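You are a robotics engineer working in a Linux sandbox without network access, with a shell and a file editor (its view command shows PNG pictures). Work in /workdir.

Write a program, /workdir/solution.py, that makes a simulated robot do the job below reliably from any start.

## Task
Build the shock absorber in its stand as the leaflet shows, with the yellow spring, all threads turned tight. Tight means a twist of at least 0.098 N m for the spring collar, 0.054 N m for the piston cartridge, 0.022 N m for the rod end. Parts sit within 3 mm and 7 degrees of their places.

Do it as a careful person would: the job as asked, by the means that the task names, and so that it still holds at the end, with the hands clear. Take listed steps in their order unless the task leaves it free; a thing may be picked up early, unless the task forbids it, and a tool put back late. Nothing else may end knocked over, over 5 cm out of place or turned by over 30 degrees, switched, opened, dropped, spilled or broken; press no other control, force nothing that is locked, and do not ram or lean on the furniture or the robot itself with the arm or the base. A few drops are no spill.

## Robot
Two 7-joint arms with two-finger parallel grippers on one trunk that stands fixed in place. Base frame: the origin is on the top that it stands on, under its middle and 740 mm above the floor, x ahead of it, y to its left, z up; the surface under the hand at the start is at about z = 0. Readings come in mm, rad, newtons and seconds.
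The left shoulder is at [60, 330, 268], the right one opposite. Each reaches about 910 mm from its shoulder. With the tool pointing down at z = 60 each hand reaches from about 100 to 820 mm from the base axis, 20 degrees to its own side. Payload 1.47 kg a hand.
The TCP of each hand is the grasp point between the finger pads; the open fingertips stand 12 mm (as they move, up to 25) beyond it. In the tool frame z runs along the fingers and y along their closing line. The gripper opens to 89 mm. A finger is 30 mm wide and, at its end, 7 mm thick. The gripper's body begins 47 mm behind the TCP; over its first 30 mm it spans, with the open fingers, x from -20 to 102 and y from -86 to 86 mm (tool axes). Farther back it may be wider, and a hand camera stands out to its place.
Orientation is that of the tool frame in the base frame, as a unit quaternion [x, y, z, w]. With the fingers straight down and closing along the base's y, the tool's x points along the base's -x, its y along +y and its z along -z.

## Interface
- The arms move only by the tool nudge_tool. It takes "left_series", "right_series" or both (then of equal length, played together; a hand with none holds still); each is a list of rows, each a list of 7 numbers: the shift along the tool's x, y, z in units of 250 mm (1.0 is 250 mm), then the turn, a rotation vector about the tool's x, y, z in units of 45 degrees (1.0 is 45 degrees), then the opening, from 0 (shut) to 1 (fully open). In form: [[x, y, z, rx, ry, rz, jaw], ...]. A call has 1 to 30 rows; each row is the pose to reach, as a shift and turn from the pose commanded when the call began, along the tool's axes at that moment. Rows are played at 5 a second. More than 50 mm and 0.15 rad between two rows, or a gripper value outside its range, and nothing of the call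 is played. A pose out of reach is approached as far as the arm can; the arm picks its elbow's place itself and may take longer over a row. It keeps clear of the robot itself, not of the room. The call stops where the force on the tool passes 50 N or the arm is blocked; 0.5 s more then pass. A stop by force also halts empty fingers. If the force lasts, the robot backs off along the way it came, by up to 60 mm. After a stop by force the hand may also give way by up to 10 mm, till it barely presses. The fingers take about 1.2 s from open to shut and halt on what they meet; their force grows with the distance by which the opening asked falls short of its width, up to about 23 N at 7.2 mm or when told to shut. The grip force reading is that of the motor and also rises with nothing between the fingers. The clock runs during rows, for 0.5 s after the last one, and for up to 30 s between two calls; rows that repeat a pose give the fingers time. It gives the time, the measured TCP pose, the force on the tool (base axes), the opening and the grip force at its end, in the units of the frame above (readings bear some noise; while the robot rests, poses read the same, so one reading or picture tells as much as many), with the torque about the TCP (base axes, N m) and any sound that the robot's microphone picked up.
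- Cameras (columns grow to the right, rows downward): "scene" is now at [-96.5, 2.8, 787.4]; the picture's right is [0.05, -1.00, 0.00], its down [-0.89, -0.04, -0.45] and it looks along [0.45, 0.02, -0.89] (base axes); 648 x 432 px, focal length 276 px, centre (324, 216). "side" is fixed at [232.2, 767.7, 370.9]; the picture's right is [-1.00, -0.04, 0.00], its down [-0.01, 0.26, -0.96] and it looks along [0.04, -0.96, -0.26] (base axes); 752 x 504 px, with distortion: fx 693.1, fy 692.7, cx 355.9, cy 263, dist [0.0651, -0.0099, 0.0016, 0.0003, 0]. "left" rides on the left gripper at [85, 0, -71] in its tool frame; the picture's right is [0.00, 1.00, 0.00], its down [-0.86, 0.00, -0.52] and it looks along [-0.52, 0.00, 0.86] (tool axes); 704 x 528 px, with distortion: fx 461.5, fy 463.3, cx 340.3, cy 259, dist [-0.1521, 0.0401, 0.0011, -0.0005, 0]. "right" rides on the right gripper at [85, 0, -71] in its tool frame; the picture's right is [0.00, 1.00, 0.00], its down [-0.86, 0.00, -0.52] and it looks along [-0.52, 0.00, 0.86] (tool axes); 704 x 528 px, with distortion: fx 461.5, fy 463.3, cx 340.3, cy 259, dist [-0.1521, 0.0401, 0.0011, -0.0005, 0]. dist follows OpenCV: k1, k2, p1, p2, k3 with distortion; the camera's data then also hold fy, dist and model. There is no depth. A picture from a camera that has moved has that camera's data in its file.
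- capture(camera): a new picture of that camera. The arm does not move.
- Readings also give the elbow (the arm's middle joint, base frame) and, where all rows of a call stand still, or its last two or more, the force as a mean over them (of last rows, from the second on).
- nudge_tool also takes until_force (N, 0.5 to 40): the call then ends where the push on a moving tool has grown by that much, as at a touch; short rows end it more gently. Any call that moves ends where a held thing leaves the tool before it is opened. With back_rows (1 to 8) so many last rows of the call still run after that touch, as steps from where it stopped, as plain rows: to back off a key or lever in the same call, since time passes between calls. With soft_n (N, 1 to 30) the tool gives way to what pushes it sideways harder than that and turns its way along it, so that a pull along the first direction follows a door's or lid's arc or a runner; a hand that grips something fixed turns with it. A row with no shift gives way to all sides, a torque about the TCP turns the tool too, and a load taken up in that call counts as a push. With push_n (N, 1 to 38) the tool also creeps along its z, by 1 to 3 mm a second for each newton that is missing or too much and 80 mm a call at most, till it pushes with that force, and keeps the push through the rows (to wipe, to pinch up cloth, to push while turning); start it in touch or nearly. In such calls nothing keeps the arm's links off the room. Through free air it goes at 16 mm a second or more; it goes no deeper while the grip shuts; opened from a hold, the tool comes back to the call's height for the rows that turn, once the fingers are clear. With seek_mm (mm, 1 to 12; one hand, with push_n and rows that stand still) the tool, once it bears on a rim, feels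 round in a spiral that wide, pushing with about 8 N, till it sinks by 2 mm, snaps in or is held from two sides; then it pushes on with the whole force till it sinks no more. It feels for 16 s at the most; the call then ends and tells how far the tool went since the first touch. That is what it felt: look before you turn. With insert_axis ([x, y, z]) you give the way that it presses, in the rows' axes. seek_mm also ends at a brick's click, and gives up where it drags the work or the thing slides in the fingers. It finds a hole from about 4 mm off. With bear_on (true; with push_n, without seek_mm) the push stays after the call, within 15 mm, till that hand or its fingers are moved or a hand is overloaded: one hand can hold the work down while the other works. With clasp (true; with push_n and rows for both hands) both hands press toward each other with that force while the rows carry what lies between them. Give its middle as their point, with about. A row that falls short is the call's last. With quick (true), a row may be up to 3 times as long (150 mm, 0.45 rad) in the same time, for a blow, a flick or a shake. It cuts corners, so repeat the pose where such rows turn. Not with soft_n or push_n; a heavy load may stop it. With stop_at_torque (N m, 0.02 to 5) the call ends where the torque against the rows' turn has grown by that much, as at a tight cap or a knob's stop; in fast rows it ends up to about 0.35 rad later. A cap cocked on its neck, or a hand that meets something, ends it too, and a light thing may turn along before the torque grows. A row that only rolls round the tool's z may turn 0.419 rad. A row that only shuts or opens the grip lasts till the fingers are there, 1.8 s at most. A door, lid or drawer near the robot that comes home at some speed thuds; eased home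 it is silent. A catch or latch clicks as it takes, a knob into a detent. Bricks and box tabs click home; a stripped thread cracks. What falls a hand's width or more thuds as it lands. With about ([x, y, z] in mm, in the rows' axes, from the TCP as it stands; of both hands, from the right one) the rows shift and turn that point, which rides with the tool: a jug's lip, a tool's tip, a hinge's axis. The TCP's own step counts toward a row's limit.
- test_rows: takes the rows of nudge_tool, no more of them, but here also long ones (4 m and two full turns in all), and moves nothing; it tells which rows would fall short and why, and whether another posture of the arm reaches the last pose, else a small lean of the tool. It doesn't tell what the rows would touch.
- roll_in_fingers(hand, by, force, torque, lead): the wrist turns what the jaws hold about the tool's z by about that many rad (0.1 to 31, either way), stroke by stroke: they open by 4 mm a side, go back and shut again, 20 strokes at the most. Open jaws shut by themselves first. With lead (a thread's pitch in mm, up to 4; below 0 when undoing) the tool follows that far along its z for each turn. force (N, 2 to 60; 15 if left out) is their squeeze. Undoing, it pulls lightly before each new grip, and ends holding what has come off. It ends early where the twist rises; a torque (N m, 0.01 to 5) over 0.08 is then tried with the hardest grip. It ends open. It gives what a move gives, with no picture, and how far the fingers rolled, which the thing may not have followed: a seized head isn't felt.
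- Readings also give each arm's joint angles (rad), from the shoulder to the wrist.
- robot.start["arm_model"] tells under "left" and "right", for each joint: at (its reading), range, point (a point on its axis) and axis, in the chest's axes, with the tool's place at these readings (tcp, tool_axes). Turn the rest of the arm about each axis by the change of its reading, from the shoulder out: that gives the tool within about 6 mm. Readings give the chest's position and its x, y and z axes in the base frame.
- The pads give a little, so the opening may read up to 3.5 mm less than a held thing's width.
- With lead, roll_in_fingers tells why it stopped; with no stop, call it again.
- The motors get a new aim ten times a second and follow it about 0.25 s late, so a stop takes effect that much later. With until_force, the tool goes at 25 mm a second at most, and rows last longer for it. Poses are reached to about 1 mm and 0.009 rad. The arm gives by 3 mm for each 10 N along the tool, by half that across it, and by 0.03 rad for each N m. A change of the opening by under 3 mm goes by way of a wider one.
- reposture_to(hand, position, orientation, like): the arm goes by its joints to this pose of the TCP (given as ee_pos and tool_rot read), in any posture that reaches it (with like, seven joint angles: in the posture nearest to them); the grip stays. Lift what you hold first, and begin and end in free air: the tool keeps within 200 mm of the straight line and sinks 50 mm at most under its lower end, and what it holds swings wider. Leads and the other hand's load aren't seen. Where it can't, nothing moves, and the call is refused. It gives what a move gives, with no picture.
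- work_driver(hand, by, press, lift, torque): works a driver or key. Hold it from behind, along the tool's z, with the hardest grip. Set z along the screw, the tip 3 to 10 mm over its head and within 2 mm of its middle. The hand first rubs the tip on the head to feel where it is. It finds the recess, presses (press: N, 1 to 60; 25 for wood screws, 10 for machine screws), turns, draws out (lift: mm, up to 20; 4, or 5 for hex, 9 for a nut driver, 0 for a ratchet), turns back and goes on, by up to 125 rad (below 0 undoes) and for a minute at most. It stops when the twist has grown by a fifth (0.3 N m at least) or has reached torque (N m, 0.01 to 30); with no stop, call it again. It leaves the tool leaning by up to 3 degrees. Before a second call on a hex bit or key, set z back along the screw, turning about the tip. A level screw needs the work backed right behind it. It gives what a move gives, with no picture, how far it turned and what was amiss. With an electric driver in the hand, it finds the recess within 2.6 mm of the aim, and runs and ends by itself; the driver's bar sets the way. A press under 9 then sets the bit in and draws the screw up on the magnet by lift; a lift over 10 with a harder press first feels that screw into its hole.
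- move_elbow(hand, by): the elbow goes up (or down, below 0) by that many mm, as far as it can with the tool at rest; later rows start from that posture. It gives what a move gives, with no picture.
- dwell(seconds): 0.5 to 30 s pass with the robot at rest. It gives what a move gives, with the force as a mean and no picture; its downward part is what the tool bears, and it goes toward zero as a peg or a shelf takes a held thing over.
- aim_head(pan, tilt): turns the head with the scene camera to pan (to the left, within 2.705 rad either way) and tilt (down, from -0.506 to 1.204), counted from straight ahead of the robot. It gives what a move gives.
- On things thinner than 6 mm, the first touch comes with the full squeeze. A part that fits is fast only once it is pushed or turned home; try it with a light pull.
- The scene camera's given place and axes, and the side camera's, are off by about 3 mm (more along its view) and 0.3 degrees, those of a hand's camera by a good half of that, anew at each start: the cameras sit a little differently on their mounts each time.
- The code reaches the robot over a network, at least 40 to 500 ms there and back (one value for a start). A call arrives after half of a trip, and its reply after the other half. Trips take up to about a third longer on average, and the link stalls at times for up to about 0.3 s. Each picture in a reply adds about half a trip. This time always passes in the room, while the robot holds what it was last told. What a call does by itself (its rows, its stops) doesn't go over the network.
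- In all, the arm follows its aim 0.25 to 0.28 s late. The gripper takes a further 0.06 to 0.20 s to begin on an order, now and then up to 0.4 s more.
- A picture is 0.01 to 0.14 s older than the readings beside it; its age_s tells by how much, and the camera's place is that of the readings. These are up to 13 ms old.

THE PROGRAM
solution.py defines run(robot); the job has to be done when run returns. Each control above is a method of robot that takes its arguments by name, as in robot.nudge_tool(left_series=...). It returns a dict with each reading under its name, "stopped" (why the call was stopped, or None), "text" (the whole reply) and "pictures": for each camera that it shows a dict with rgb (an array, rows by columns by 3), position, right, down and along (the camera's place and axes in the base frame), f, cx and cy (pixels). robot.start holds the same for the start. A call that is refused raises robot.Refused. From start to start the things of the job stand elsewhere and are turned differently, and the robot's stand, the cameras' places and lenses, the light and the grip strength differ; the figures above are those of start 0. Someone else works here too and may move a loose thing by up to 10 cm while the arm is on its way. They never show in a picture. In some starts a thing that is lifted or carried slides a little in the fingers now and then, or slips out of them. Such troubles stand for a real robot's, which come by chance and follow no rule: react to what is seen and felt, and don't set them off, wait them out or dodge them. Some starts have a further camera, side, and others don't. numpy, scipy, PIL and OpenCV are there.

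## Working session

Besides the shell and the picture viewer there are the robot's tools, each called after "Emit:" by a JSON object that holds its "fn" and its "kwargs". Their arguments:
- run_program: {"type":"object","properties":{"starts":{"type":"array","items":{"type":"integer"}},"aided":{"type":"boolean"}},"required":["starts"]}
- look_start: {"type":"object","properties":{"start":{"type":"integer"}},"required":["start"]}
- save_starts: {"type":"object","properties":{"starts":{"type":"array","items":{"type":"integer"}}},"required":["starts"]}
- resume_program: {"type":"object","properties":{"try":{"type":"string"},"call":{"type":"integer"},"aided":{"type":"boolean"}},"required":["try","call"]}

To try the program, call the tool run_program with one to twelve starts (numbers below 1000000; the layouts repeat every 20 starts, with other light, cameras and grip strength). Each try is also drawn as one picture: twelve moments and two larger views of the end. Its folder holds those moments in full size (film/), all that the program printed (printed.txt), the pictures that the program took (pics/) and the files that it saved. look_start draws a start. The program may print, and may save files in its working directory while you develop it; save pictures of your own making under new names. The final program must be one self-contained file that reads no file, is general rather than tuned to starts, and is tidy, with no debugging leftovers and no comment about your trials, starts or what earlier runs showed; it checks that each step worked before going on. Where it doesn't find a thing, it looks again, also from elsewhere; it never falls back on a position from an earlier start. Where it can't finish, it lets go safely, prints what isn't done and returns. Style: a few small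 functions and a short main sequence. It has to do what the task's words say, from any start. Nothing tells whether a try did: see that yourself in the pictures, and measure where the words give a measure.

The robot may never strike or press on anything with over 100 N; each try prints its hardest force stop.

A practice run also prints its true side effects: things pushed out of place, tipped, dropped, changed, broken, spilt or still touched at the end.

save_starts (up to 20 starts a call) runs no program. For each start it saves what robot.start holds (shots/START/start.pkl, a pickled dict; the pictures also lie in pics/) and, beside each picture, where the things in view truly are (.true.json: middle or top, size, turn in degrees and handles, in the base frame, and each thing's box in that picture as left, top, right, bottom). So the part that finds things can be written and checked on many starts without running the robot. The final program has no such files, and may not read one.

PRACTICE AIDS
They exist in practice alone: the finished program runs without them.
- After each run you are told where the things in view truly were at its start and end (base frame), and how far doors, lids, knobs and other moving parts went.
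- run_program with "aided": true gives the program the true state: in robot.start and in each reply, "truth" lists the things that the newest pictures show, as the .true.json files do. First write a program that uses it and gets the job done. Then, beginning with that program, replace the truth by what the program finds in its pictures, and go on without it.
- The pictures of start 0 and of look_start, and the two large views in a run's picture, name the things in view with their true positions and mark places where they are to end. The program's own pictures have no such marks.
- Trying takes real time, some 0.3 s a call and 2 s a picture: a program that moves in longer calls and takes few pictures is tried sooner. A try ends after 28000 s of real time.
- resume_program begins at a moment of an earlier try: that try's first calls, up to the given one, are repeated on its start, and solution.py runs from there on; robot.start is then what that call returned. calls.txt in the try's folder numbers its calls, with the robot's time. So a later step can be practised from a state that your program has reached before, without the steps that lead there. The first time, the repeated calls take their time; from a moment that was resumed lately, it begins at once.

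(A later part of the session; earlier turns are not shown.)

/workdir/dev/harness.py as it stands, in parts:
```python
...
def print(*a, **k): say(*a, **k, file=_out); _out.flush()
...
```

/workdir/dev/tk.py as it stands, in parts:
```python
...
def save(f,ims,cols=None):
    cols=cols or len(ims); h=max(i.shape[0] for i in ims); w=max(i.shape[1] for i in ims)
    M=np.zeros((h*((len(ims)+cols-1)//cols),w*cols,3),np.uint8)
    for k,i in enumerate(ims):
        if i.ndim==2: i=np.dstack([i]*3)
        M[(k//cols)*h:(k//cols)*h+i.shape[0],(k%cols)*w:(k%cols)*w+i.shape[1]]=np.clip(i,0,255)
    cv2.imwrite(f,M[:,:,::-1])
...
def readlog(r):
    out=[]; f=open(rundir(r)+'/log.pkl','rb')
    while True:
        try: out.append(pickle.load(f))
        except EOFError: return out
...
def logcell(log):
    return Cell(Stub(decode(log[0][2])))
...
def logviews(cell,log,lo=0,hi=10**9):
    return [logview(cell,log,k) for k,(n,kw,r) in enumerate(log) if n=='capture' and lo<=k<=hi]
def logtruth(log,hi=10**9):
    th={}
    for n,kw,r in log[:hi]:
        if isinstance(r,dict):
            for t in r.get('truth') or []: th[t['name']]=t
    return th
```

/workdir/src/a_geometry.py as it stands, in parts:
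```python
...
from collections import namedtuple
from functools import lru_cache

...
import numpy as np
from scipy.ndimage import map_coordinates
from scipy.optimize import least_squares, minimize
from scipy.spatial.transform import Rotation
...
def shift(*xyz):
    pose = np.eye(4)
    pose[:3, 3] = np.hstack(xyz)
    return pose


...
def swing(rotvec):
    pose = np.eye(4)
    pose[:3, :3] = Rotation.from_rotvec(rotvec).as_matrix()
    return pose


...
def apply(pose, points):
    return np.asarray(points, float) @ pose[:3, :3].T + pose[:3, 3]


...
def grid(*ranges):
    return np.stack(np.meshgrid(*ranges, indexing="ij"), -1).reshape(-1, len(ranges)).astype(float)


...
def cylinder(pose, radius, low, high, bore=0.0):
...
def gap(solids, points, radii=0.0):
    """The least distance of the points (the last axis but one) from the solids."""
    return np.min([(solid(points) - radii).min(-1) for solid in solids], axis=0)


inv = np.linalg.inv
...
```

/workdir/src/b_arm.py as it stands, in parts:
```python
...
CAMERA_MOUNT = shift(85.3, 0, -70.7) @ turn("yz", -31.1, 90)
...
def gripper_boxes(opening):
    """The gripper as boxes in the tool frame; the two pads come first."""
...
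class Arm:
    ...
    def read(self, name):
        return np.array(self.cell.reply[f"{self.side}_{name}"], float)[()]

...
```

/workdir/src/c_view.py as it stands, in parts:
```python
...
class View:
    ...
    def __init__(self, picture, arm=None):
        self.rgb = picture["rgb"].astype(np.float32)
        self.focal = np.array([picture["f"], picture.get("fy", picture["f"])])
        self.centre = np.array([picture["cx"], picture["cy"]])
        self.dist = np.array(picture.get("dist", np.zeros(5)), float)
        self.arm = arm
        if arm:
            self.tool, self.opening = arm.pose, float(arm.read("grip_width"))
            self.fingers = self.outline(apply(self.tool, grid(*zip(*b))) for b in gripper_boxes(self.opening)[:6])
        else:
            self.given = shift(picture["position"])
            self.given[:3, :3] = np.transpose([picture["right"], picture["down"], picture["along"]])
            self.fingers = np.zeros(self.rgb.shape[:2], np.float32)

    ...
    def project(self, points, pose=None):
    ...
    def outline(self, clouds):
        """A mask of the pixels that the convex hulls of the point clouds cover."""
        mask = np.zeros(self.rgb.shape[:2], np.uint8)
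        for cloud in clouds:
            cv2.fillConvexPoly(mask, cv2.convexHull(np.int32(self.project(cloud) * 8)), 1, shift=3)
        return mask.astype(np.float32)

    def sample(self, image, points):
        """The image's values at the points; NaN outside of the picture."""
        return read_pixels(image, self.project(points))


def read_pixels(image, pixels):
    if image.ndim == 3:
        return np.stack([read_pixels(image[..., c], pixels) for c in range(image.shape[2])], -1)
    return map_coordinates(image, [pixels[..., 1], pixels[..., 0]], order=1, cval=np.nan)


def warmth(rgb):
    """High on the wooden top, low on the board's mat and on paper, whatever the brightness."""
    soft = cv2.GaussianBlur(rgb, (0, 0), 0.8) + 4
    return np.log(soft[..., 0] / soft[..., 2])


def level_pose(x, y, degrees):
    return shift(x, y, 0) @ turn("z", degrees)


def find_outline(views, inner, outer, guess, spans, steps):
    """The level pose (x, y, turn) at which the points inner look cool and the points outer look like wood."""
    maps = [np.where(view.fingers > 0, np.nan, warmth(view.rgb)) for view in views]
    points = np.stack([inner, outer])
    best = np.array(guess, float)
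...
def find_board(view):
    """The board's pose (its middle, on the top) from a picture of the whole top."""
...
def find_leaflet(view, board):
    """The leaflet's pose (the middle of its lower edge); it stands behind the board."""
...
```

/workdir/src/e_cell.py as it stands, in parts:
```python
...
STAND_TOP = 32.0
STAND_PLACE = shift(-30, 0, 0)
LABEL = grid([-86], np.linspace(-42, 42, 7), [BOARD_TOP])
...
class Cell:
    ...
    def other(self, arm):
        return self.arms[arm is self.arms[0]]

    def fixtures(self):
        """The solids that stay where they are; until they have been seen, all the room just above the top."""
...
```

Emit:
{"fn": "run_program", "kwargs": {"starts": [5,11,12,13,14,15,16,17,18,19], "aided": true}}

```text
start 5: the program ran to its end; ended at 85 s after 60 calls; force stops 0; side effects: none; picture: runs/011_start5/film.png
truly, at the start (base frame, mm): shock body middle [224.0, -24.0, 47.0], turned -90.0 degrees; bump stop middle [145.0, 34.0, 5.0], turned -56.0 degrees; yellow spring middle [117.0, -217.0, 39.0], turned -15.0 degrees; spring cup middle [359.0, -190.0, 15.0], turned 34.0 degrees; spring collar middle [215.0, -294.0, 13.0], turned -112.0 degrees; piston cartridge middle [394.0, -78.0, 34.0], turned -155.0 degrees; rod end middle [146.0, 97.0, 13.0], turned 154.0 degrees; shock leaflet middle [547.0, -59.0, 133.0], turned -94.0 degrees; green spring middle [309.0, -319.0, 48.0], turned -90.0 degrees; shock board middle [269.0, -134.0, 12.0], turned -90.0 degrees; shock stand middle [239.0, -134.0, 21.0], turned -90.0 degrees
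truly, at the end (base frame, mm): shock body middle [224.0, -24.0, 47.0], turned -90.0 degrees; bump stop middle [145.0, 34.0, 5.0], turned -56.0 degrees; yellow spring middle [117.0, -217.0, 39.0], turned -15.0 degrees; spring cup middle [359.0, -190.0, 15.0], turned 34.0 degrees; spring collar middle [215.0, -294.0, 13.0], turned -112.0 degrees; piston cartridge middle [394.0, -78.0, 34.0], turned -155.0 degrees; rod end middle [146.0, 97.0, 13.0], turned 154.0 degrees; green spring middle [309.0, -319.0, 48.0], turned -90.0 degrees; folded blue t-shirt middle [264.0, 615.0, 31.0], turned -89.0 degrees

start 11: the program ran to its end; ended at 80 s after 60 calls; force stops 0; side effects: none; picture: runs/011_start11/film.png
truly, at the start (base frame, mm): shock body middle [224.0, 26.0, 47.0], turned -90.0 degrees; bump stop middle [181.0, 73.0, 14.0], turned -13.0 degrees; yellow spring middle [114.0, -107.0, 13.0], turned -95.0 degrees; spring cup middle [364.0, -151.0, 15.0], turned -86.0 degrees; spring collar middle [68.0, -73.0, 4.0], turned -52.0 degrees; piston cartridge middle [124.0, -264.0, 34.0], turned -41.0 degrees; rod end middle [370.0, 164.0, 13.0], turned 58.0 degrees; shock leaflet middle [532.0, -96.0, 133.0], turned -95.0 degrees; green spring middle [309.0, -269.0, 48.0], turned -90.0 degrees; shock board middle [269.0, -84.0, 12.0], turned -90.0 degrees; shock stand middle [239.0, -84.0, 21.0], turned -90.0 degrees
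truly, at the end (base frame, mm): shock body middle [224.0, 26.0, 47.0], turned -90.0 degrees; bump stop middle [181.0, 73.0, 14.0], turned -13.0 degrees; yellow spring middle [114.0, -107.0, 13.0], turned -95.0 degrees; spring cup middle [364.0, -151.0, 15.0], turned -86.0 degrees; spring collar middle [68.0, -73.0, 4.0], turned -52.0 degrees; piston cartridge middle [124.0, -264.0, 34.0], turned -41.0 degrees; rod end middle [370.0, 164.0, 13.0], turned 58.0 degrees; green spring middle [309.0, -269.0, 48.0], turned -90.0 degrees

start 12: the program crashed; ended at 17 s after 8 calls; force stops 0; side effects: none; picture: runs/011_start12/film.png
truly, at the start (base frame, mm): shock body middle [174.0, 26.0, 47.0], turned -90.0 degrees; bump stop middle [125.0, 97.0, 14.0], turned 7.0 degrees; yellow spring middle [363.0, -121.0, 36.0], turned -81.0 degrees; spring cup middle [123.0, 26.0, 15.0], turned 54.0 degrees; spring collar middle [125.0, -38.0, 13.0], turned -168.0 degrees; piston cartridge middle [192.0, -301.0, 43.0], turned 66.0 degrees; rod end middle [176.0, -160.0, 22.0], turned -171.0 degrees; shock leaflet middle [467.0, -168.0, 133.0], turned -92.0 degrees; green spring middle [259.0, -269.0, 48.0], turned -90.0 degrees; shock board middle [219.0, -84.0, 12.0], turned -90.0 degrees; shock stand middle [189.0, -84.0, 21.0], turned -90.0 degrees
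truly, at the end (base frame, mm): shock body middle [174.0, 26.0, 47.0], turned -90.0 degrees; bump stop middle [125.0, 97.0, 14.0], turned 7.0 degrees; yellow spring middle [363.0, -121.0, 36.0], turned -81.0 degrees; spring cup middle [123.0, 26.0, 15.0], turned 54.0 degrees; spring collar middle [125.0, -38.0, 13.0], turned -168.0 degrees; piston cartridge middle [192.0, -301.0, 43.0], turned 66.0 degrees; rod end middle [176.0, -160.0, 22.0], turned -171.0 degrees; shock stand middle [189.0, -84.0, 21.0], turned -90.0 degrees; shock board middle [219.0, -84.0, 12.0], turned -90.0 degrees; green spring middle [259.0, -269.0, 48.0], turned -90.0 degrees; shock leaflet middle [467.0, -168.0, 133.0], turned -92.0 degrees
Traceback (most recent call last):
  File "solution.py", line 452, in call
    self.reply = {**self.reply, **getattr(self.robot, name)(**arguments)}
                                  ~~~~~~~~~~~~~~~~~~~~~~~~~^^^^^^^^^^^^^
  File "solution.py", line 548, in call
    try: r = getattr(s.robot, name)(**k)
             ~~~~~~~~~~~~~~~~~~~~~~^^^^^
Refused: it found no way there; nothing moved

During handling of the above exception, another exception occurred:

Traceback (most recent call last):
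  File "solution.py", line 562, in run
    v = circle_label(cell, arm); print(arm.side, 'label', len(v), robot.n, cell.reply['clock'])
  File "solution.py", line 518, in circle_label
    views = [cell.look(arm, label, 240, arm.sign * bearing, slope) for bearing, slope in [(-10, 55), (65, 62), (140, 75), (215, 72)]]
             ~~~~~~~~~^^^^^^^^^^^^^^^^^^^^^^^^^^^^^^^^^^^^^^^^^^^^
  File "solution.py", line 494, in look
    arm.go(pose)
    ~~~~~~^^^^^^
  File "solution.py", line 285, in go
    self.cell.call("reposture_to", hand=self.side, position=station[:3, 3].tolist(), like=joints.tolist(),
    ~~~~~~~~~~~~~~^^^^^^^^^^^^^^^^^^^^^^^^^^^^^^^^^^^^^^^^^^^^^^^^^^^^^^^^^^^^^^^^^^^^^^^^^^^^^^^^^^^^^^^^
  File "solution.py", line 454, in call
    raise Trouble(f"{name} was refused: {refusal}")
<run_path>.Trouble: reposture_to was refused: it found no way there; nothing moved

start 13: the program ran to its end; ended at 108 s after 62 calls; force stops 0; side effects: none; picture: runs/011_start13/film.png
truly, at the start (base frame, mm): shock body middle [224.0, 126.0, 47.0], turned -90.0 degrees; bump stop middle [328.0, -111.0, 14.0], turned 147.0 degrees; yellow spring middle [314.0, 189.0, 48.0], turned 50.0 degrees; spring cup middle [212.0, -272.0, 6.0], turned -173.0 degrees; spring collar middle [386.0, -42.0, 4.0], turned -148.0 degrees; piston cartridge middle [326.0, 86.0, 43.0], turned -67.0 degrees; rod end middle [120.0, 123.0, 13.0], turned 157.0 degrees; shock leaflet middle [557.0, 32.0, 133.0], turned -79.0 degrees; green spring middle [309.0, -169.0, 48.0], turned -90.0 degrees; shock board middle [269.0, 16.0, 12.0], turned -90.0 degrees; shock stand middle [239.0, 16.0, 21.0], turned -90.0 degrees
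truly, at the end (base frame, mm): shock body middle [224.0, 126.0, 47.0], turned -90.0 degrees; bump stop middle [328.0, -111.0, 14.0], turned 147.0 degrees; yellow spring middle [314.0, 189.0, 48.0], turned 50.0 degrees; spring cup middle [212.0, -272.0, 6.0], turned -173.0 degrees; spring collar middle [386.0, -42.0, 4.0], turned -148.0 degrees; piston cartridge middle [326.0, 86.0, 43.0], turned -67.0 degrees; rod end middle [120.0, 123.0, 13.0], turned 157.0 degrees; green spring middle [309.0, -169.0, 48.0], turned -90.0 degrees

start 14: the program ran to its end; ended at 88 s after 61 calls; force stops 0; side effects: none; picture: runs/011_start14/film.png
truly, at the start (base frame, mm): shock body middle [274.0, 76.0, 47.0], turned -90.0 degrees; bump stop middle [390.0, 51.0, 14.0], turned -116.0 degrees; yellow spring middle [433.0, -5.0, 39.0], turned 166.0 degrees; spring cup middle [102.0, -17.0, 6.0], turned -89.0 degrees; spring collar middle [385.0, -19.0, 13.0], turned 78.0 degrees; piston cartridge middle [447.0, 102.0, 34.0], turned 51.0 degrees; rod end middle [200.0, -60.0, 5.0], turned -74.0 degrees; green spring middle [359.0, -219.0, 48.0], turned -90.0 degrees; shock leaflet middle [601.0, -104.0, 133.0], turned -84.0 degrees; shock stand middle [289.0, -34.0, 21.0], turned -90.0 degrees; shock board middle [319.0, -34.0, 12.0], turned -90.0 degrees
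truly, at the end (base frame, mm): shock body middle [274.0, 76.0, 47.0], turned -90.0 degrees; bump stop middle [390.0, 51.0, 14.0], turned -116.0 degrees; yellow spring middle [433.0, -5.0, 39.0], turned 166.0 degrees; spring cup middle [102.0, -17.0, 6.0], turned -89.0 degrees; spring collar middle [385.0, -19.0, 13.0], turned 78.0 degrees; piston cartridge middle [447.0, 102.0, 34.0], turned 51.0 degrees; rod end middle [200.0, -60.0, 5.0], turned -74.0 degrees; green spring middle [359.0, -219.0, 48.0], turned -90.0 degrees

start 15: the program ran to its end; ended at 82 s after 60 calls; force stops 0; side effects: none; picture: runs/011_start15/film.png
truly, at the start (base frame, mm): shock body middle [274.0, 26.0, 47.0], turned -90.0 degrees; bump stop middle [304.0, -170.0, 14.0], turned -158.0 degrees; yellow spring middle [369.0, -137.0, 48.0], turned -107.0 degrees; spring cup middle [427.0, -190.0, 10.0], turned 127.0 degrees; spring collar middle [417.0, 179.0, 4.0], turned -147.0 degrees; piston cartridge middle [291.0, -228.0, 43.0], turned -46.0 degrees; rod end middle [414.0, 53.0, 22.0], turned 158.0 degrees; green spring middle [359.0, -269.0, 48.0], turned -90.0 degrees; shock stand middle [289.0, -84.0, 21.0], turned -90.0 degrees; shock board middle [319.0, -84.0, 12.0], turned -90.0 degrees; shock leaflet middle [610.0, -57.0, 133.0], turned -102.0 degrees
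truly, at the end (base frame, mm): shock body middle [274.0, 26.0, 47.0], turned -90.0 degrees; bump stop middle [304.0, -170.0, 14.0], turned -158.0 degrees; yellow spring middle [369.0, -137.0, 48.0], turned -107.0 degrees; spring cup middle [427.0, -190.0, 10.0], turned 127.0 degrees; spring collar middle [417.0, 179.0, 4.0], turned -147.0 degrees; piston cartridge middle [291.0, -228.0, 43.0], turned -46.0 degrees; rod end middle [414.0, 53.0, 22.0], turned 158.0 degrees; green spring middle [359.0, -269.0, 48.0], turned -90.0 degrees

start 16: the program ran to its end; ended at 78 s after 60 calls; force stops 0; side effects: none; picture: runs/011_start16/film.png
truly, at the start (base frame, mm): shock body middle [224.0, 26.0, 47.0], turned -90.0 degrees; bump stop middle [122.0, -1.0, 5.0], turned -74.0 degrees; yellow spring middle [85.0, -148.0, 39.0], turned 77.0 degrees; spring cup middle [284.0, -189.0, 15.0], turned 94.0 degrees; spring collar middle [376.0, -125.0, 10.0], turned 56.0 degrees; piston cartridge middle [170.0, -92.0, 43.0], turned 176.0 degrees; rod end middle [373.0, 160.0, 13.0], turned 88.0 degrees; green spring middle [309.0, -269.0, 48.0], turned -90.0 degrees; shock leaflet middle [549.0, -84.0, 133.0], turned -82.0 degrees; shock stand middle [239.0, -84.0, 21.0], turned -90.0 degrees; shock board middle [269.0, -84.0, 12.0], turned -90.0 degrees
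truly, at the end (base frame, mm): shock body middle [224.0, 26.0, 47.0], turned -90.0 degrees; bump stop middle [122.0, -1.0, 5.0], turned -74.0 degrees; yellow spring middle [85.0, -148.0, 39.0], turned 77.0 degrees; spring cup middle [284.0, -189.0, 15.0], turned 94.0 degrees; spring collar middle [376.0, -125.0, 10.0], turned 56.0 degrees; piston cartridge middle [170.0, -92.0, 43.0], turned 176.0 degrees; rod end middle [373.0, 160.0, 13.0], turned 88.0 degrees; green spring middle [309.0, -269.0, 48.0], turned -90.0 degrees

start 17: the program ran to its end; ended at 91 s after 62 calls; force stops 0; side effects: none; picture: runs/011_start17/film.png
truly, at the start (base frame, mm): shock body middle [174.0, 176.0, 47.0], turned -90.0 degrees; bump stop middle [97.0, 226.0, 5.0], turned 66.0 degrees; yellow spring middle [23.0, -127.0, 39.0], turned -15.0 degrees; spring cup middle [328.0, 56.0, 10.0], turned -171.0 degrees; spring collar middle [271.0, -8.0, 13.0], turned -155.0 degrees; piston cartridge middle [315.0, 224.0, 43.0], turned 21.0 degrees; rod end middle [342.0, 153.0, 13.0], turned -69.0 degrees; green spring middle [259.0, -119.0, 48.0], turned -90.0 degrees; shock leaflet middle [474.0, 113.0, 133.0], turned -91.0 degrees; shock board middle [219.0, 66.0, 12.0], turned -90.0 degrees; shock stand middle [189.0, 66.0, 21.0], turned -90.0 degrees
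truly, at the end (base frame, mm): shock body middle [174.0, 176.0, 47.0], turned -90.0 degrees; bump stop middle [97.0, 226.0, 5.0], turned 66.0 degrees; yellow spring middle [23.0, -127.0, 39.0], turned -15.0 degrees; spring cup middle [328.0, 56.0, 10.0], turned -171.0 degrees; spring collar middle [271.0, -8.0, 13.0], turned -155.0 degrees; piston cartridge middle [315.0, 224.0, 43.0], turned 21.0 degrees; rod end middle [342.0, 153.0, 13.0], turned -69.0 degrees; shock leaflet middle [474.0, 113.0, 133.0], turned -91.0 degrees; green spring middle [259.0, -119.0, 48.0], turned -90.0 degrees

start 18: the program ran to its end; ended at 84 s after 60 calls; force stops 0; side effects: none; picture: runs/011_start18/film.png
truly, at the start (base frame, mm): shock body middle [274.0, -24.0, 47.0], turned -90.0 degrees; yellow spring middle [384.0, -79.0, 48.0], turned 72.0 degrees; spring cup middle [405.0, -303.0, 15.0], turned 36.0 degrees; spring collar middle [401.0, 89.0, 13.0], turned -106.0 degrees; piston cartridge middle [418.0, -158.0, 43.0], turned 64.0 degrees; rod end middle [271.0, 28.0, 22.0], turned -33.0 degrees; shock leaflet middle [590.0, -141.0, 133.0], turned -88.0 degrees; green spring middle [359.0, -319.0, 48.0], turned -90.0 degrees; shock stand middle [289.0, -134.0, 21.0], turned -90.0 degrees; shock board middle [319.0, -134.0, 12.0], turned -90.0 degrees
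truly, at the end (base frame, mm): shock body middle [274.0, -24.0, 47.0], turned -90.0 degrees; yellow spring middle [384.0, -79.0, 48.0], turned 72.0 degrees; spring cup middle [405.0, -303.0, 15.0], turned 36.0 degrees; spring collar middle [401.0, 89.0, 13.0], turned -106.0 degrees; piston cartridge middle [418.0, -158.0, 43.0], turned 64.0 degrees; rod end middle [271.0, 28.0, 22.0], turned -33.0 degrees; green spring middle [359.0, -319.0, 48.0], turned -90.0 degrees; folded blue t-shirt middle [313.0, 615.0, 31.0], turned -89.0 degrees

start 19: the program ran to its end; ended at 86 s after 60 calls; force stops 0; side effects: none; picture: runs/011_start19/film.png
truly, at the start (base frame, mm): shock body middle [274.0, 26.0, 47.0], turned -90.0 degrees; bump stop middle [191.0, 138.0, 5.0], turned 32.0 degrees; yellow spring middle [149.0, -160.0, 39.0], turned 15.0 degrees; spring cup middle [173.0, -258.0, 6.0], turned 33.0 degrees; spring collar middle [136.0, -45.0, 4.0], turned 136.0 degrees; piston cartridge middle [400.0, -260.0, 43.0], turned -155.0 degrees; rod end middle [439.0, -254.0, 13.0], turned -142.0 degrees; green spring middle [359.0, -269.0, 48.0], turned -90.0 degrees; shock leaflet middle [582.0, -123.0, 133.0], turned -96.0 degrees; shock board middle [319.0, -84.0, 12.0], turned -90.0 degrees; shock stand middle [289.0, -84.0, 21.0], turned -90.0 degrees
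truly, at the end (base frame, mm): shock body middle [274.0, 26.0, 47.0], turned -90.0 degrees; bump stop middle [191.0, 138.0, 5.0], turned 32.0 degrees; yellow spring middle [149.0, -160.0, 39.0], turned 15.0 degrees; spring cup middle [173.0, -258.0, 6.0], turned 33.0 degrees; spring collar middle [136.0, -45.0, 4.0], turned 136.0 degrees; piston cartridge middle [400.0, -260.0, 43.0], turned -155.0 degrees; rod end middle [439.0, -254.0, 13.0], turned -142.0 degrees; green spring middle [359.0, -269.0, 48.0], turned -90.0 degrees
```

```bash
cd /workdir/dev && cat > t5.py <<'E'
from tk import *
log=readlog('011_start12')
for n,k,r in log[-4:]: print(n,{a:np.round(b,2) for a,b in k.items() if a in('position','like')}, r if isinstance(r,str) else (r['left_joint angles'],r['right_ee_pos']))
log=readlog('011_start18'); cell=logcell(log); vs=logviews(cell,log)
save('m.png',[cv2.resize(v.rgb[::-1,::-1]*1.2,None,fx=.55,fy=.55,interpolation=cv2.INTER_AREA) for v in vs],5)
print(logtruth(log).keys())
E
python t5.py
```

```text
reposture_to {'position': array([119.05, -74.93, 148.71]), 'like': array([ 1.35, -0.04, -0.  ,  2.32,  0.22,  0.95, -2.11])} ([1.234, -0.037, 0.108, 2.316, 0.223, 0.955, -2.114], [340.2, -379.7, 400.2])
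nudge_tool {} ([1.234, -0.037, 0.108, 2.314, 0.222, 0.955, -2.114], [340.1, -379.7, 400.2])Traceback (most recent call last):
  File "/workdir/dev/t5.py", line 3, in <module>
    for n,k,r in log[-4:]: print(n,{a:np.round(b,2) for a,b in k.items() if a in('position','like')}, r if isinstance(r,str) else (r['left_joint angles'],r['right_ee_pos']))
                                                                                                                                   ~^^^^^^^^^^^^^^^^^^^^^
KeyError: 'left_joint angles'
```

View /workdir/dev/m.png

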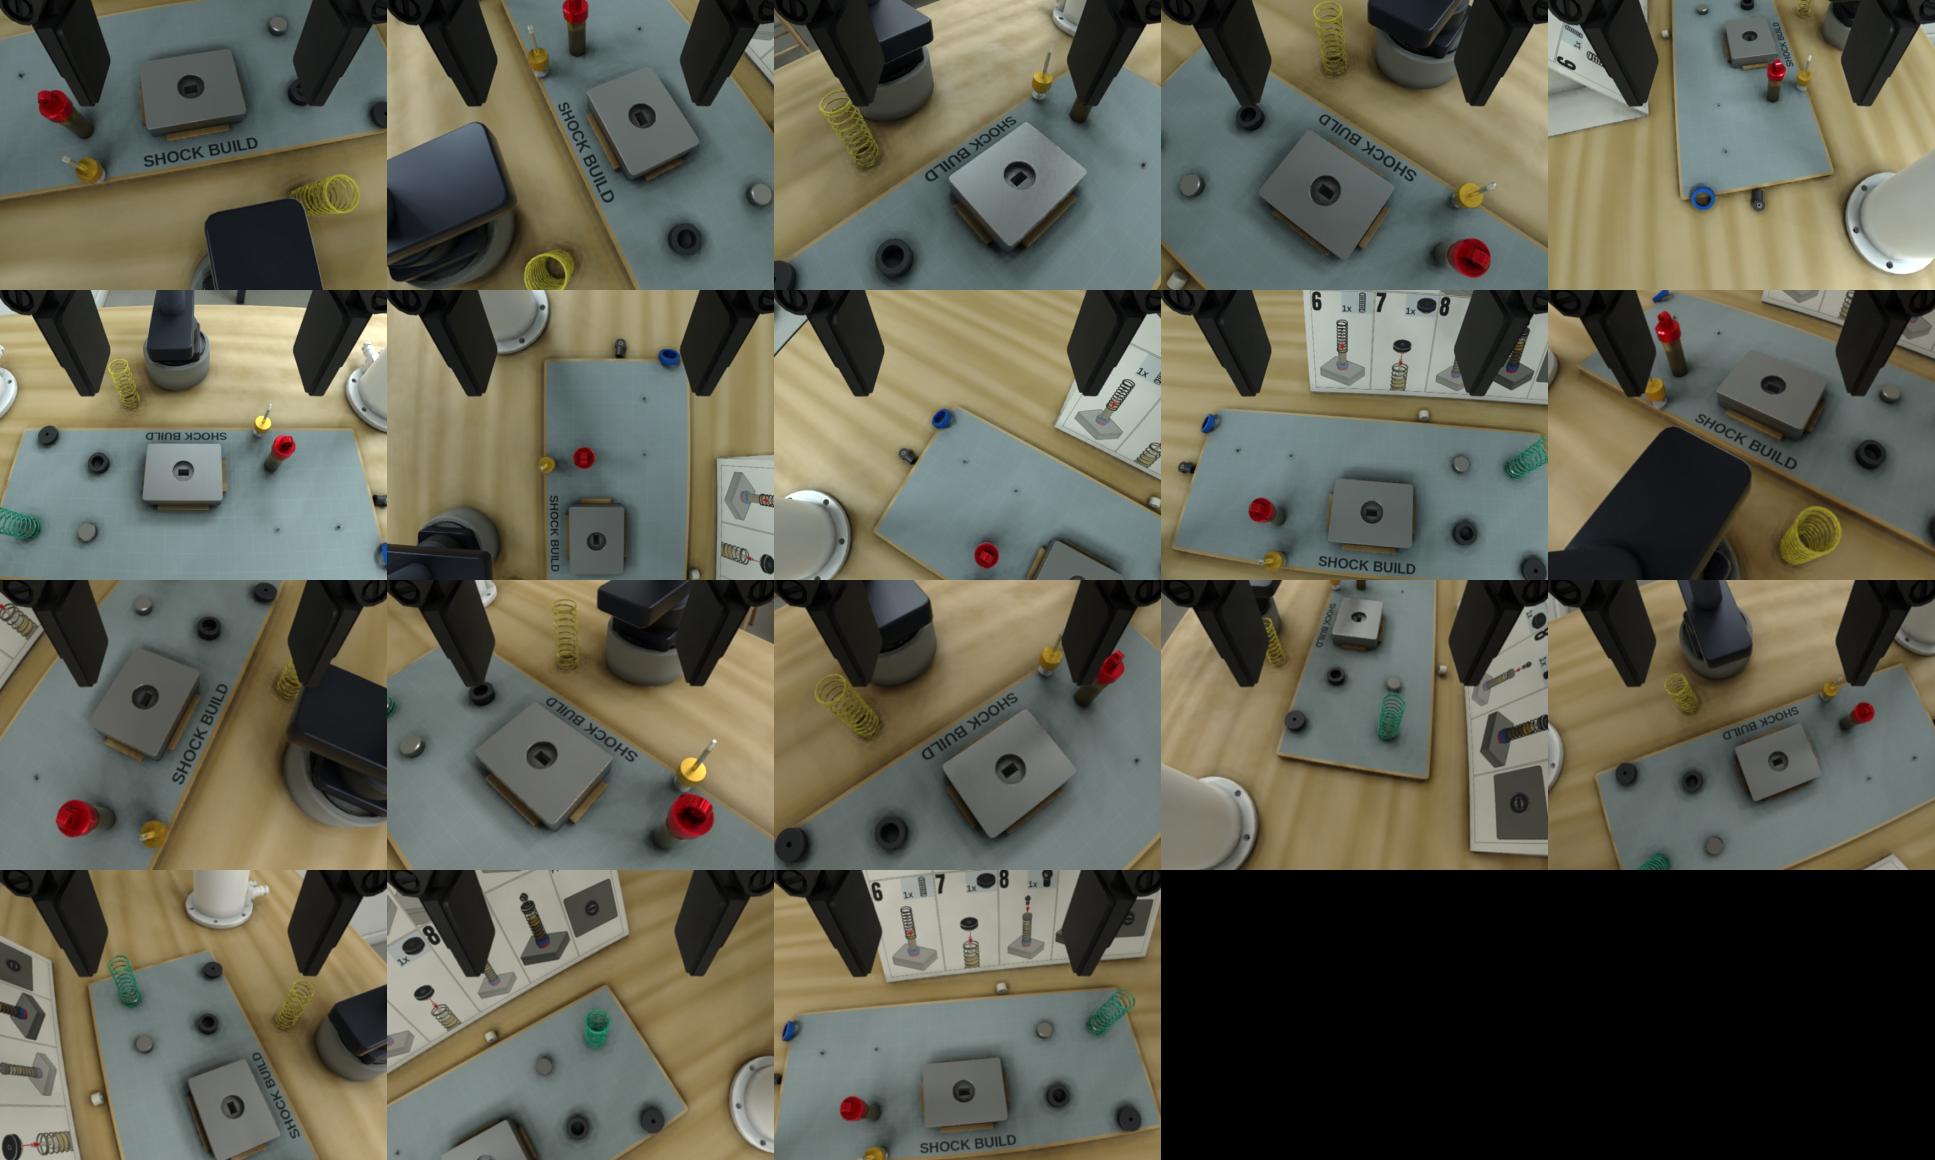

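```bash
cd /workdir/dev && cat > t5.py <<'E'
from tk import *
log=readlog('011_start12')
for n,k,r in log[-2:]: print(n,{a:np.round(b,2) for a,b in k.items() if a in('position','like')}, r if isinstance(r,str) else r.keys())
log=readlog('011_start18'); cell=logcell(log); vs=logviews(cell,log)
print(logtruth(log).keys())
save('m.png',[vs[k].rgb[::-1,::-1]*1.2 for k in (0,6,8,15,17,18)],3)
E
python t5.py
```

```text
capture {} dict_keys(['stopped', 'text', 'taken', 'truth', 'pictures'])
reposture_to {'position': array([ 117.76, -105.65,  145.64]), 'like': array([ 1.43, -0.02, -0.  ,  2.33,  0.04,  0.79, -0.61])} it found no way there; nothing moved
dict_keys(['shock body', 'yellow spring', 'spring cup', 'spring collar', 'piston cartridge', 'rod end', 'shock leaflet', 'green spring', 'shock stand', 'shock board', 'folded blue t-shirt', 'bump stop'])
```

View /workdir/dev/m.png

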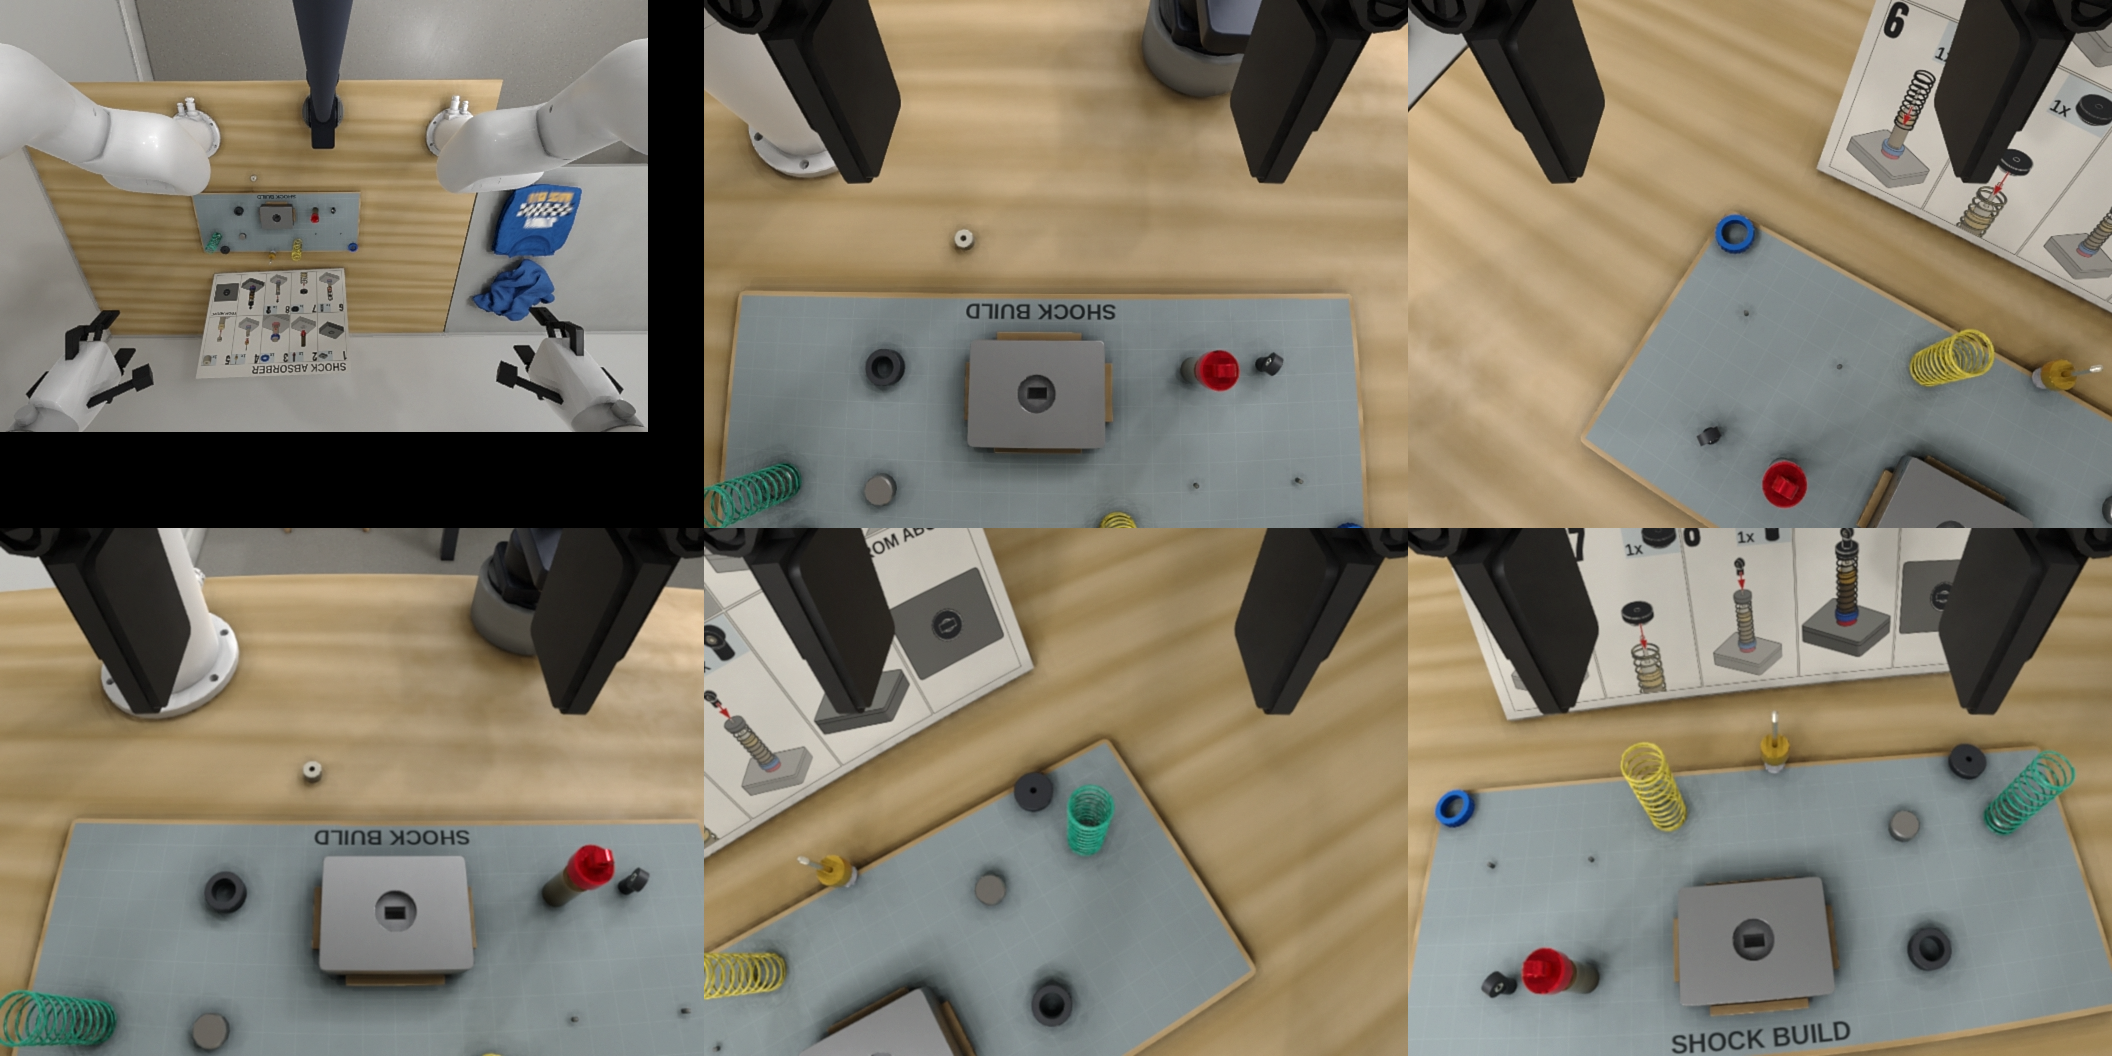

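```bash
cd /workdir && python - <<'E'
s=open('src/a_geometry.py').read()
s=s.replace('from scipy.ndimage import map_coordinates','from scipy.ndimage import gaussian_filter1d')
s=s.replace('from functools import lru_cache','from functools import cached_property, lru_cache')
s=s.replace('least_squares, minimize','least_squares')
open('src/a_geometry.py','w').write(s)

s=open('src/c_view.py').read()
s=s.replace('''            self.fingers = self.outline(apply(self.tool, grid(*zip(*b))) for b in gripper_boxes(self.opening)[:6])
''','''            self.fingers = self.outline(apply(self.tool, grid(*zip(*b))) for b in gripper_boxes(self.opening)[:6])
            self.other_hand = arm.cell.other(arm).solids()
''')
s=s.replace('''        return read_pixels(image, self.project(points))
''','''        return read_pixels(image, self.project(points))

    def sees(self, points, solids):
        """Which of the points lie in the picture, hidden neither by a hand nor by the solids."""
        seen = self.sample(self.fingers, points) == 0
        ways = self.pose[:3, 3] - points
        lengths = np.linalg.norm(ways, axis=1)
        middle = points.mean(0)
        sight = np.linspace(middle, self.pose[:3, 3], 60)
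        reach = np.linalg.norm(points - middle, axis=1).max() + 5
        near = [solid for solid in [*solids, *self.other_hand] if solid(sight).min() < reach]
        gone, pending = np.full(len(points), 0.5), np.flatnonzero(seen)
        while near and len(pending):
            room = gap(near, (points + ways * (gone / lengths)[:, None])[pending, None])
            seen[pending[room < -0.1]] = False
            gone[pending] += np.maximum(room, 0.5 + 0.15 * gone[pending])
            pending = pending[seen[pending] & (gone[pending] < lengths[pending])]
        return seen

    @cached_property
    def slopes(self):
        return image_slopes(np.log(self.rgb + 25))
''')
a=s.index('def read_pixels'); b=s.index('def warmth')
s=s[:a]+'''def read_pixels(image, pixels):
    flat = np.float32(pixels).reshape(-1, 2)
    padded = np.resize(flat, (len(flat) // 1000 + 1, 1000, 2))
    values = cv2.remap(image, padded, None, cv2.INTER_LINEAR, borderValue=[np.nan] * 4)
    return values.reshape(-1, *image.shape[2:])[:len(flat)].reshape(*pixels.shape[:-1], *image.shape[2:])


def image_slopes(image):
    """How fast each channel changes from column to column, and from row to row."""
    soft = cv2.GaussianBlur(image, (0, 0), 0.6)
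    return [np.atleast_3d(cv2.Scharr(soft, cv2.CV_32F, *way) / 32) for way in ((1, 0), (0, 1))]


'''+s[b:]
open('src/c_view.py','w').write(s)
E
cat > src/d_fit.py <<'E'


# ---------------------------------------------------------------- fitting shapes to pictures

Piece = namedtuple("Piece", "radius low high bore frame", defaults=(0.0, np.eye(4)))


def circle(radius, height):
    """Points on a level circle, and its tangents there."""
    angles = np.linspace(0, 2 * np.pi, int(4 * radius) + 6, endpoint=False)
    cos, sin = np.cos(angles), np.sin(angles)
    return np.c_[radius * cos, radius * sin, height + 0 * cos], np.c_[-sin, cos, 0 * cos]


def line(start, end):
    way = np.subtract(end, start)
    count = int(np.linalg.norm(way) / 1.3) + 1
    return start + np.outer((np.arange(count) + 0.5) / count, way), np.tile(way / np.linalg.norm(way), (count, 1))


def joined(curves):
    return [np.vstack(column) for column in zip(*curves)]


class Shape:
    """A rigid thing made of round pieces."""

    def __init__(self, pieces):
        self.pieces = pieces

    def solids(self, pose):
        return [cylinder(pose @ piece.frame, *piece[:4]) for piece in self.pieces]

    def contour(self, eye):
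        """The rims and side lines that an eye at that place may see: points and tangents."""
        curves = []
        for radius, low, high, bore, frame in self.pieces:
            x, y, _ = apply(inv(frame), eye)
            own = [circle(r, z) for r in (radius, bore) if r for z in (low, high)]
            for side in np.arctan2(y, x) + np.array([-1, 1]) * np.arccos(min(radius / np.hypot(x, y), 1)):
                own.append(line(*grid([radius * np.cos(side)], [radius * np.sin(side)], [low, high])))
            curves += [(apply(frame, points), tangents @ frame[:3, :3].T) for points, tangents in own]
        return joined(curves)

    def slopes(self, view, pose):
        return view.slopes


def edge_profiles(shape, pose, view, frame, others, reach):
    """Across each visible point of the contour: where edges lie (in half pixels), and how far it moves with the shape."""
    points, tangents = shape.contour(apply(inv(pose), view.pose[:3, 3]))
    points, tangents = apply(pose, points), tangents @ pose[:3, :3].T
    pixels = view.project(points)
    ahead = view.project(points + tangents) - pixels
    length = np.linalg.norm(ahead, axis=1)
    keep = view.sees(points, [*shape.solids(pose), *others]) & (length > 0.15 * length.max())
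    points, pixels, ahead = points[keep], pixels[keep], ahead[keep] / length[keep, None]
    across = ahead[:, ::-1] * [-1, 1]
    axes = frame[:3, :3].T
    moves = [0.1 * axis for axis in axes] + [np.radians(0.1) * np.cross(axis, points - frame[:3, 3]) for axis in axes]
    gains = np.stack([20 * ((view.project(points + move) - pixels) * across).sum(1) for move in moves], 1)

    spots = pixels[:, None] + np.arange(-reach, reach + 1)[:, None] / 2 * across[:, None]
    spots = spots + np.array([-1.2, 0, 1.2])[:, None, None, None] * ahead[:, None]
    dx, dy = [np.nan_to_num(read_pixels(slope, spots)).mean(0) for slope in shape.slopes(view, pose)]
    steep, sideways = [np.sqrt(((dx * way[:, 0, None, None] + dy * way[:, 1, None, None]) ** 2).mean(-1)) for way in (across, ahead)]
    peak = (steep > np.roll(steep, 1, 1)) & (steep >= np.roll(steep, -1, 1)) & (steep > 2 * sideways)
    peak[:, [0, -1]] = False
    return peak * steep ** 2 / (steep ** 2 + 0.03 ** 2), gains


def climb(edges, gains, changes, prior, widths):
    """Pulls each trial change of pose onto the nearest edges; gives the best one and the share of the contour on edges."""
    ticks = np.arange(edges.shape[1]) - edges.shape[1] // 2
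    rows = np.arange(len(edges))
    for width in widths:
        mass, moment = [gaussian_filter1d(e, width, mode="constant") * width * 2.5 for e in (edges, edges * ticks)]
        for _ in range(3):
            moved = changes @ gains.T
            columns = np.clip(np.rint(moved).astype(int), ticks[0], ticks[-1]) - ticks[0]
            weights = np.minimum(mass[rows, columns], 1)
            aims = moment[rows, columns] / (mass[rows, columns] + 1e-6) + moved - ticks[columns]
            pulls = weights[:, None] * gains.T / (4 * width) ** 2
            changes = np.linalg.solve(pulls @ gains + np.diag(prior[1]), pulls @ aims[..., None] + (prior[0] * prior[1])[:, None])[..., 0]
    best = np.argmax(weights.sum(1) - 2 * ((changes - prior[0]) ** 2 @ prior[1]))
    return changes[best], weights[best].mean()


def fit(shape, pose, views, frame, spread, others=()):
    """The pose near the given one at which the shape's contour lies on edges, and the share of it that does.

    spread tells how far off the pose may be, along and about the axes of the frame (mm and degrees).
    """
    spread, total = np.maximum(spread, 1e-3), np.zeros(6)
    for trials, reach, widths in [(60, 48, (5, 3, 2)), (1, 10, (2, 1.5))]:
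        edges, gains = joined(edge_profiles(shape, pose, view, frame, others, reach) for view in views)
        if len(edges) < 20:
            return pose, 0.0
        changes = np.random.default_rng(0).normal(size=(trials, 6)) * spread * (np.arange(trials) > 0)[:, None]
        change, share = climb(edges, gains, changes, (-total, spread ** -2.0), widths)
        motion = frame @ shift(change[:3]) @ swing(np.radians(change[3:])) @ inv(frame)
        pose, frame, total = motion @ pose, motion @ frame, total + change
    return pose, share
E
cat >> src/e_cell.py <<'E'


def from_above(view, spot, half):
    """The board around the spot as it looks from straight above, at 4 pixels to the mm."""
    ticks = np.arange(-half, half, 0.25)
    return np.nan_to_num(view.sample(view.rgb[..., 1].copy(), spot + grid(ticks, ticks, [0]))).reshape(len(ticks), -1)


def calibrate(cell, views):
    """Finds how the hands' cameras sit on their mounts, so that all views agree on the letters of the label."""
    spots, sightings = apply(cell.board, LABEL), []
    for index, spot in enumerate(spots):
        seeing = [view for view in views if view.sees(spot + grid([-9, 7], [-9, 9], [1]), cell.fixtures()).all()]
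        seeing.sort(key=lambda view: np.linalg.norm(view.pose[:3, 3] - spot - [0, 0, 200]))
        for view in seeing:
            match = cv2.matchTemplate(from_above(view, spot, 15), from_above(seeing[0], spot, 7), cv2.TM_CCOEFF_NORMED)
            _, likeness, _, (y, x) = cv2.minMaxLoc(cv2.resize(match, None, fx=5, fy=5, interpolation=cv2.INTER_CUBIC))
            if likeness > 0.8:
                sightings.append((view, index, view.project(spot + [(x - 2) / 20 - 8, (y - 2) / 20 - 8, 0])))

    def misses(values):
        for arm, error in zip(cell.arms, values[:12].reshape(2, 6)):
            arm.mount = CAMERA_MOUNT @ shift(error[:3]) @ swing(error[3:] / 250)
        places = spots + np.c_[values[12:].reshape(-1, 2), np.zeros(len(spots))]
        return np.hstack([view.project(places[index]) - pixel for view, index, pixel in sightings] + [0.15 * values[:12], 0.01 * values[12:]])

    misses(least_squares(misses, np.zeros(12 + 2 * len(spots)), loss="soft_l1", f_scale=0.3).x)
    return sightings, misses


class StandTop(Shape):
    """The edges of the stand's top and of the recess in it."""

    def contour(self, eye):
        sides = [line((x * 35, -38, STAND_TOP), (x * 35, 38, STAND_TOP)) for x in (-1, 1)]
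        ends = [line((-28, y * 45, STAND_TOP), (28, y * 45, STAND_TOP)) for y in (-1, 1)]
        return joined([(points[::3], tangents[::3]) for points, tangents in sides + ends] + [circle(12.5, STAND_TOP)])
E
cd dev && cat > t6.py <<'E'
from tk import *
import os
def gather(n): return [d for d in sorted(glob.glob(f'/workdir/runs/0[01][019]_start{n}'))if os.path.exists(d+'/log.pkl')][-1].split('/')[-1]
if __name__=='__main__':
  for n in [int(a) for a in sys.argv[1:]]:
    log=readlog(gather(n)); cell=logcell(log); vs=logviews(cell,log); th=logtruth(log); t=time.time()
    cell.board=find_board(vs[0]); cell.leaflet=find_leaflet(vs[0],cell.board); cell.stand=cell.board@STAND_PLACE
    S,_=fit(StandTop([]),cell.stand,vs[5:10:4],cell.stand,[6,6,0,0,0,1.5]); cell.stand=S; cell.board=S@inv(STAND_PLACE)
    sg,m=calibrate(cell,vs[1:]); r=np.array([v.project(np.zeros(3)) for v,i,p in sg])
    es=[inv(CAMERA_MOUNT)@a.mount for a in cell.arms]
    S2,sh=fit(StandTop([]),S,vs[1:],S,[2,2,0,0,0,1.5])
    per=np.array([fit(StandTop([]),S2,[v],S2,[1,1,0,0,0,1])[0][:2,3]-S2[:2,3] for v in vs[1:5]+vs[10:14]])
    S3,_=fit(StandTop([]),S2,vs[1:],S2,[2,2,2,2,2,1.5])
    print(n,len(sg),'first',S[:2,3]-th['shock stand']['centre'][:2],'stand',S2[:2,3]-th['shock stand']['centre'][:2],'yaw %.2f'%np.degrees(np.arctan2(S2[1,0],S2[0,0])),'sh %.2f'%sh,'z %.2f'%S3[2,3],'per',per.std(0),np.abs(per).max().round(2),[np.r_[e[:3,3],Rotation.from_matrix(e[:3,:3]).as_rotvec()*250].round(1).tolist() for e in es],'%.1fs'%(time.time()-t))
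E
python t6.py 0 1 2 3 4 5 6 7 8 9
```

```text
0 0 first [0.21 5.81] stand [0.54 5.21] yaw -0.24 sh 0.02 z 0.36 per [0.03 0.02] 0.09 [[-0.0, 0.0, 0.0, 0.0, -0.0, 0.0], [-0.0, 0.0, 0.0, 0.0, -0.0, 0.0]] 1.6s
1 0 first [ 8.67 -2.37] stand [ 8.06 -2.81] yaw 0.29 sh 0.02 z 0.13 per [0.06 0.05] 0.19 [[-0.0, 0.0, 0.0, 0.0, -0.0, 0.0], [-0.0, 0.0, 0.0, 0.0, -0.0, 0.0]] 1.4s
2 0 first [0.7  5.14] stand [0.95 4.81] yaw 0.50 sh 0.03 z -0.01 per [0.03 0.  ] 0.08 [[-0.0, 0.0, 0.0, 0.0, -0.0, 0.0], [-0.0, 0.0, 0.0, 0.0, -0.0, 0.0]] 1.1s
3 0 first [2.7  0.14] stand [2.7  0.14] yaw 0.50 sh 0.00 z 0.00 per [0. 0.] 0.0 [[-0.0, 0.0, 0.0, 0.0, -0.0, 0.0], [-0.0, 0.0, 0.0, 0.0, -0.0, 0.0]] 1.3s
4 0 first [2.92 5.52] stand [3.22 3.9 ] yaw 0.40 sh 0.03 z 0.09 per [0.01 0.01] 0.02 [[-0.0, 0.0, 0.0, 0.0, -0.0, 0.0], [-0.0, 0.0, 0.0, 0.0, -0.0, 0.0]] 1.3s
5 0 first [ 1.1  -0.65] stand [ 0.8 -0.6] yaw 0.12 sh 0.02 z 0.01 per [0. 0.] 0.0 [[-0.0, 0.0, 0.0, 0.0, -0.0, 0.0], [-0.0, 0.0, 0.0, 0.0, -0.0, 0.0]] 1.1s
6 0 first [3.7  6.35] stand [3.7  6.35] yaw 0.10 sh 0.00 z 0.00 per [0. 0.] 0.0 [[-0.0, 0.0, 0.0, 0.0, -0.0, 0.0], [-0.0, 0.0, 0.0, 0.0, -0.0, 0.0]] 1.1s
7 0 first [-1.6  -9.05] stand [-1.6  -9.05] yaw 0.10 sh 0.00 z 0.00 per [0. 0.] 0.0 [[-0.0, 0.0, 0.0, 0.0, -0.0, 0.0], [-0.0, 0.0, 0.0, 0.0, -0.0, 0.0]] 1.1s
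8 0 first [ 3.26 -3.85] stand [ 3.2  -3.53] yaw 0.11 sh 0.01 z -0.35 per [0. 0.] 0.01 [[-0.0, 0.0, 0.0, 0.0, -0.0, 0.0], [-0.0, 0.0, 0.0, 0.0, -0.0, 0.0]] 1.6s
9 0 first [-3.   -1.95] stand [-2.93 -2.62] yaw -0.12 sh 0.03 z 0.00 per [0.   0.05] 0.16 [[-0.0, 0.0, 0.0, 0.0, -0.0, 0.0], [-0.0, 0.0, 0.0, 0.0, -0.0, 0.0]] 1.4s
```

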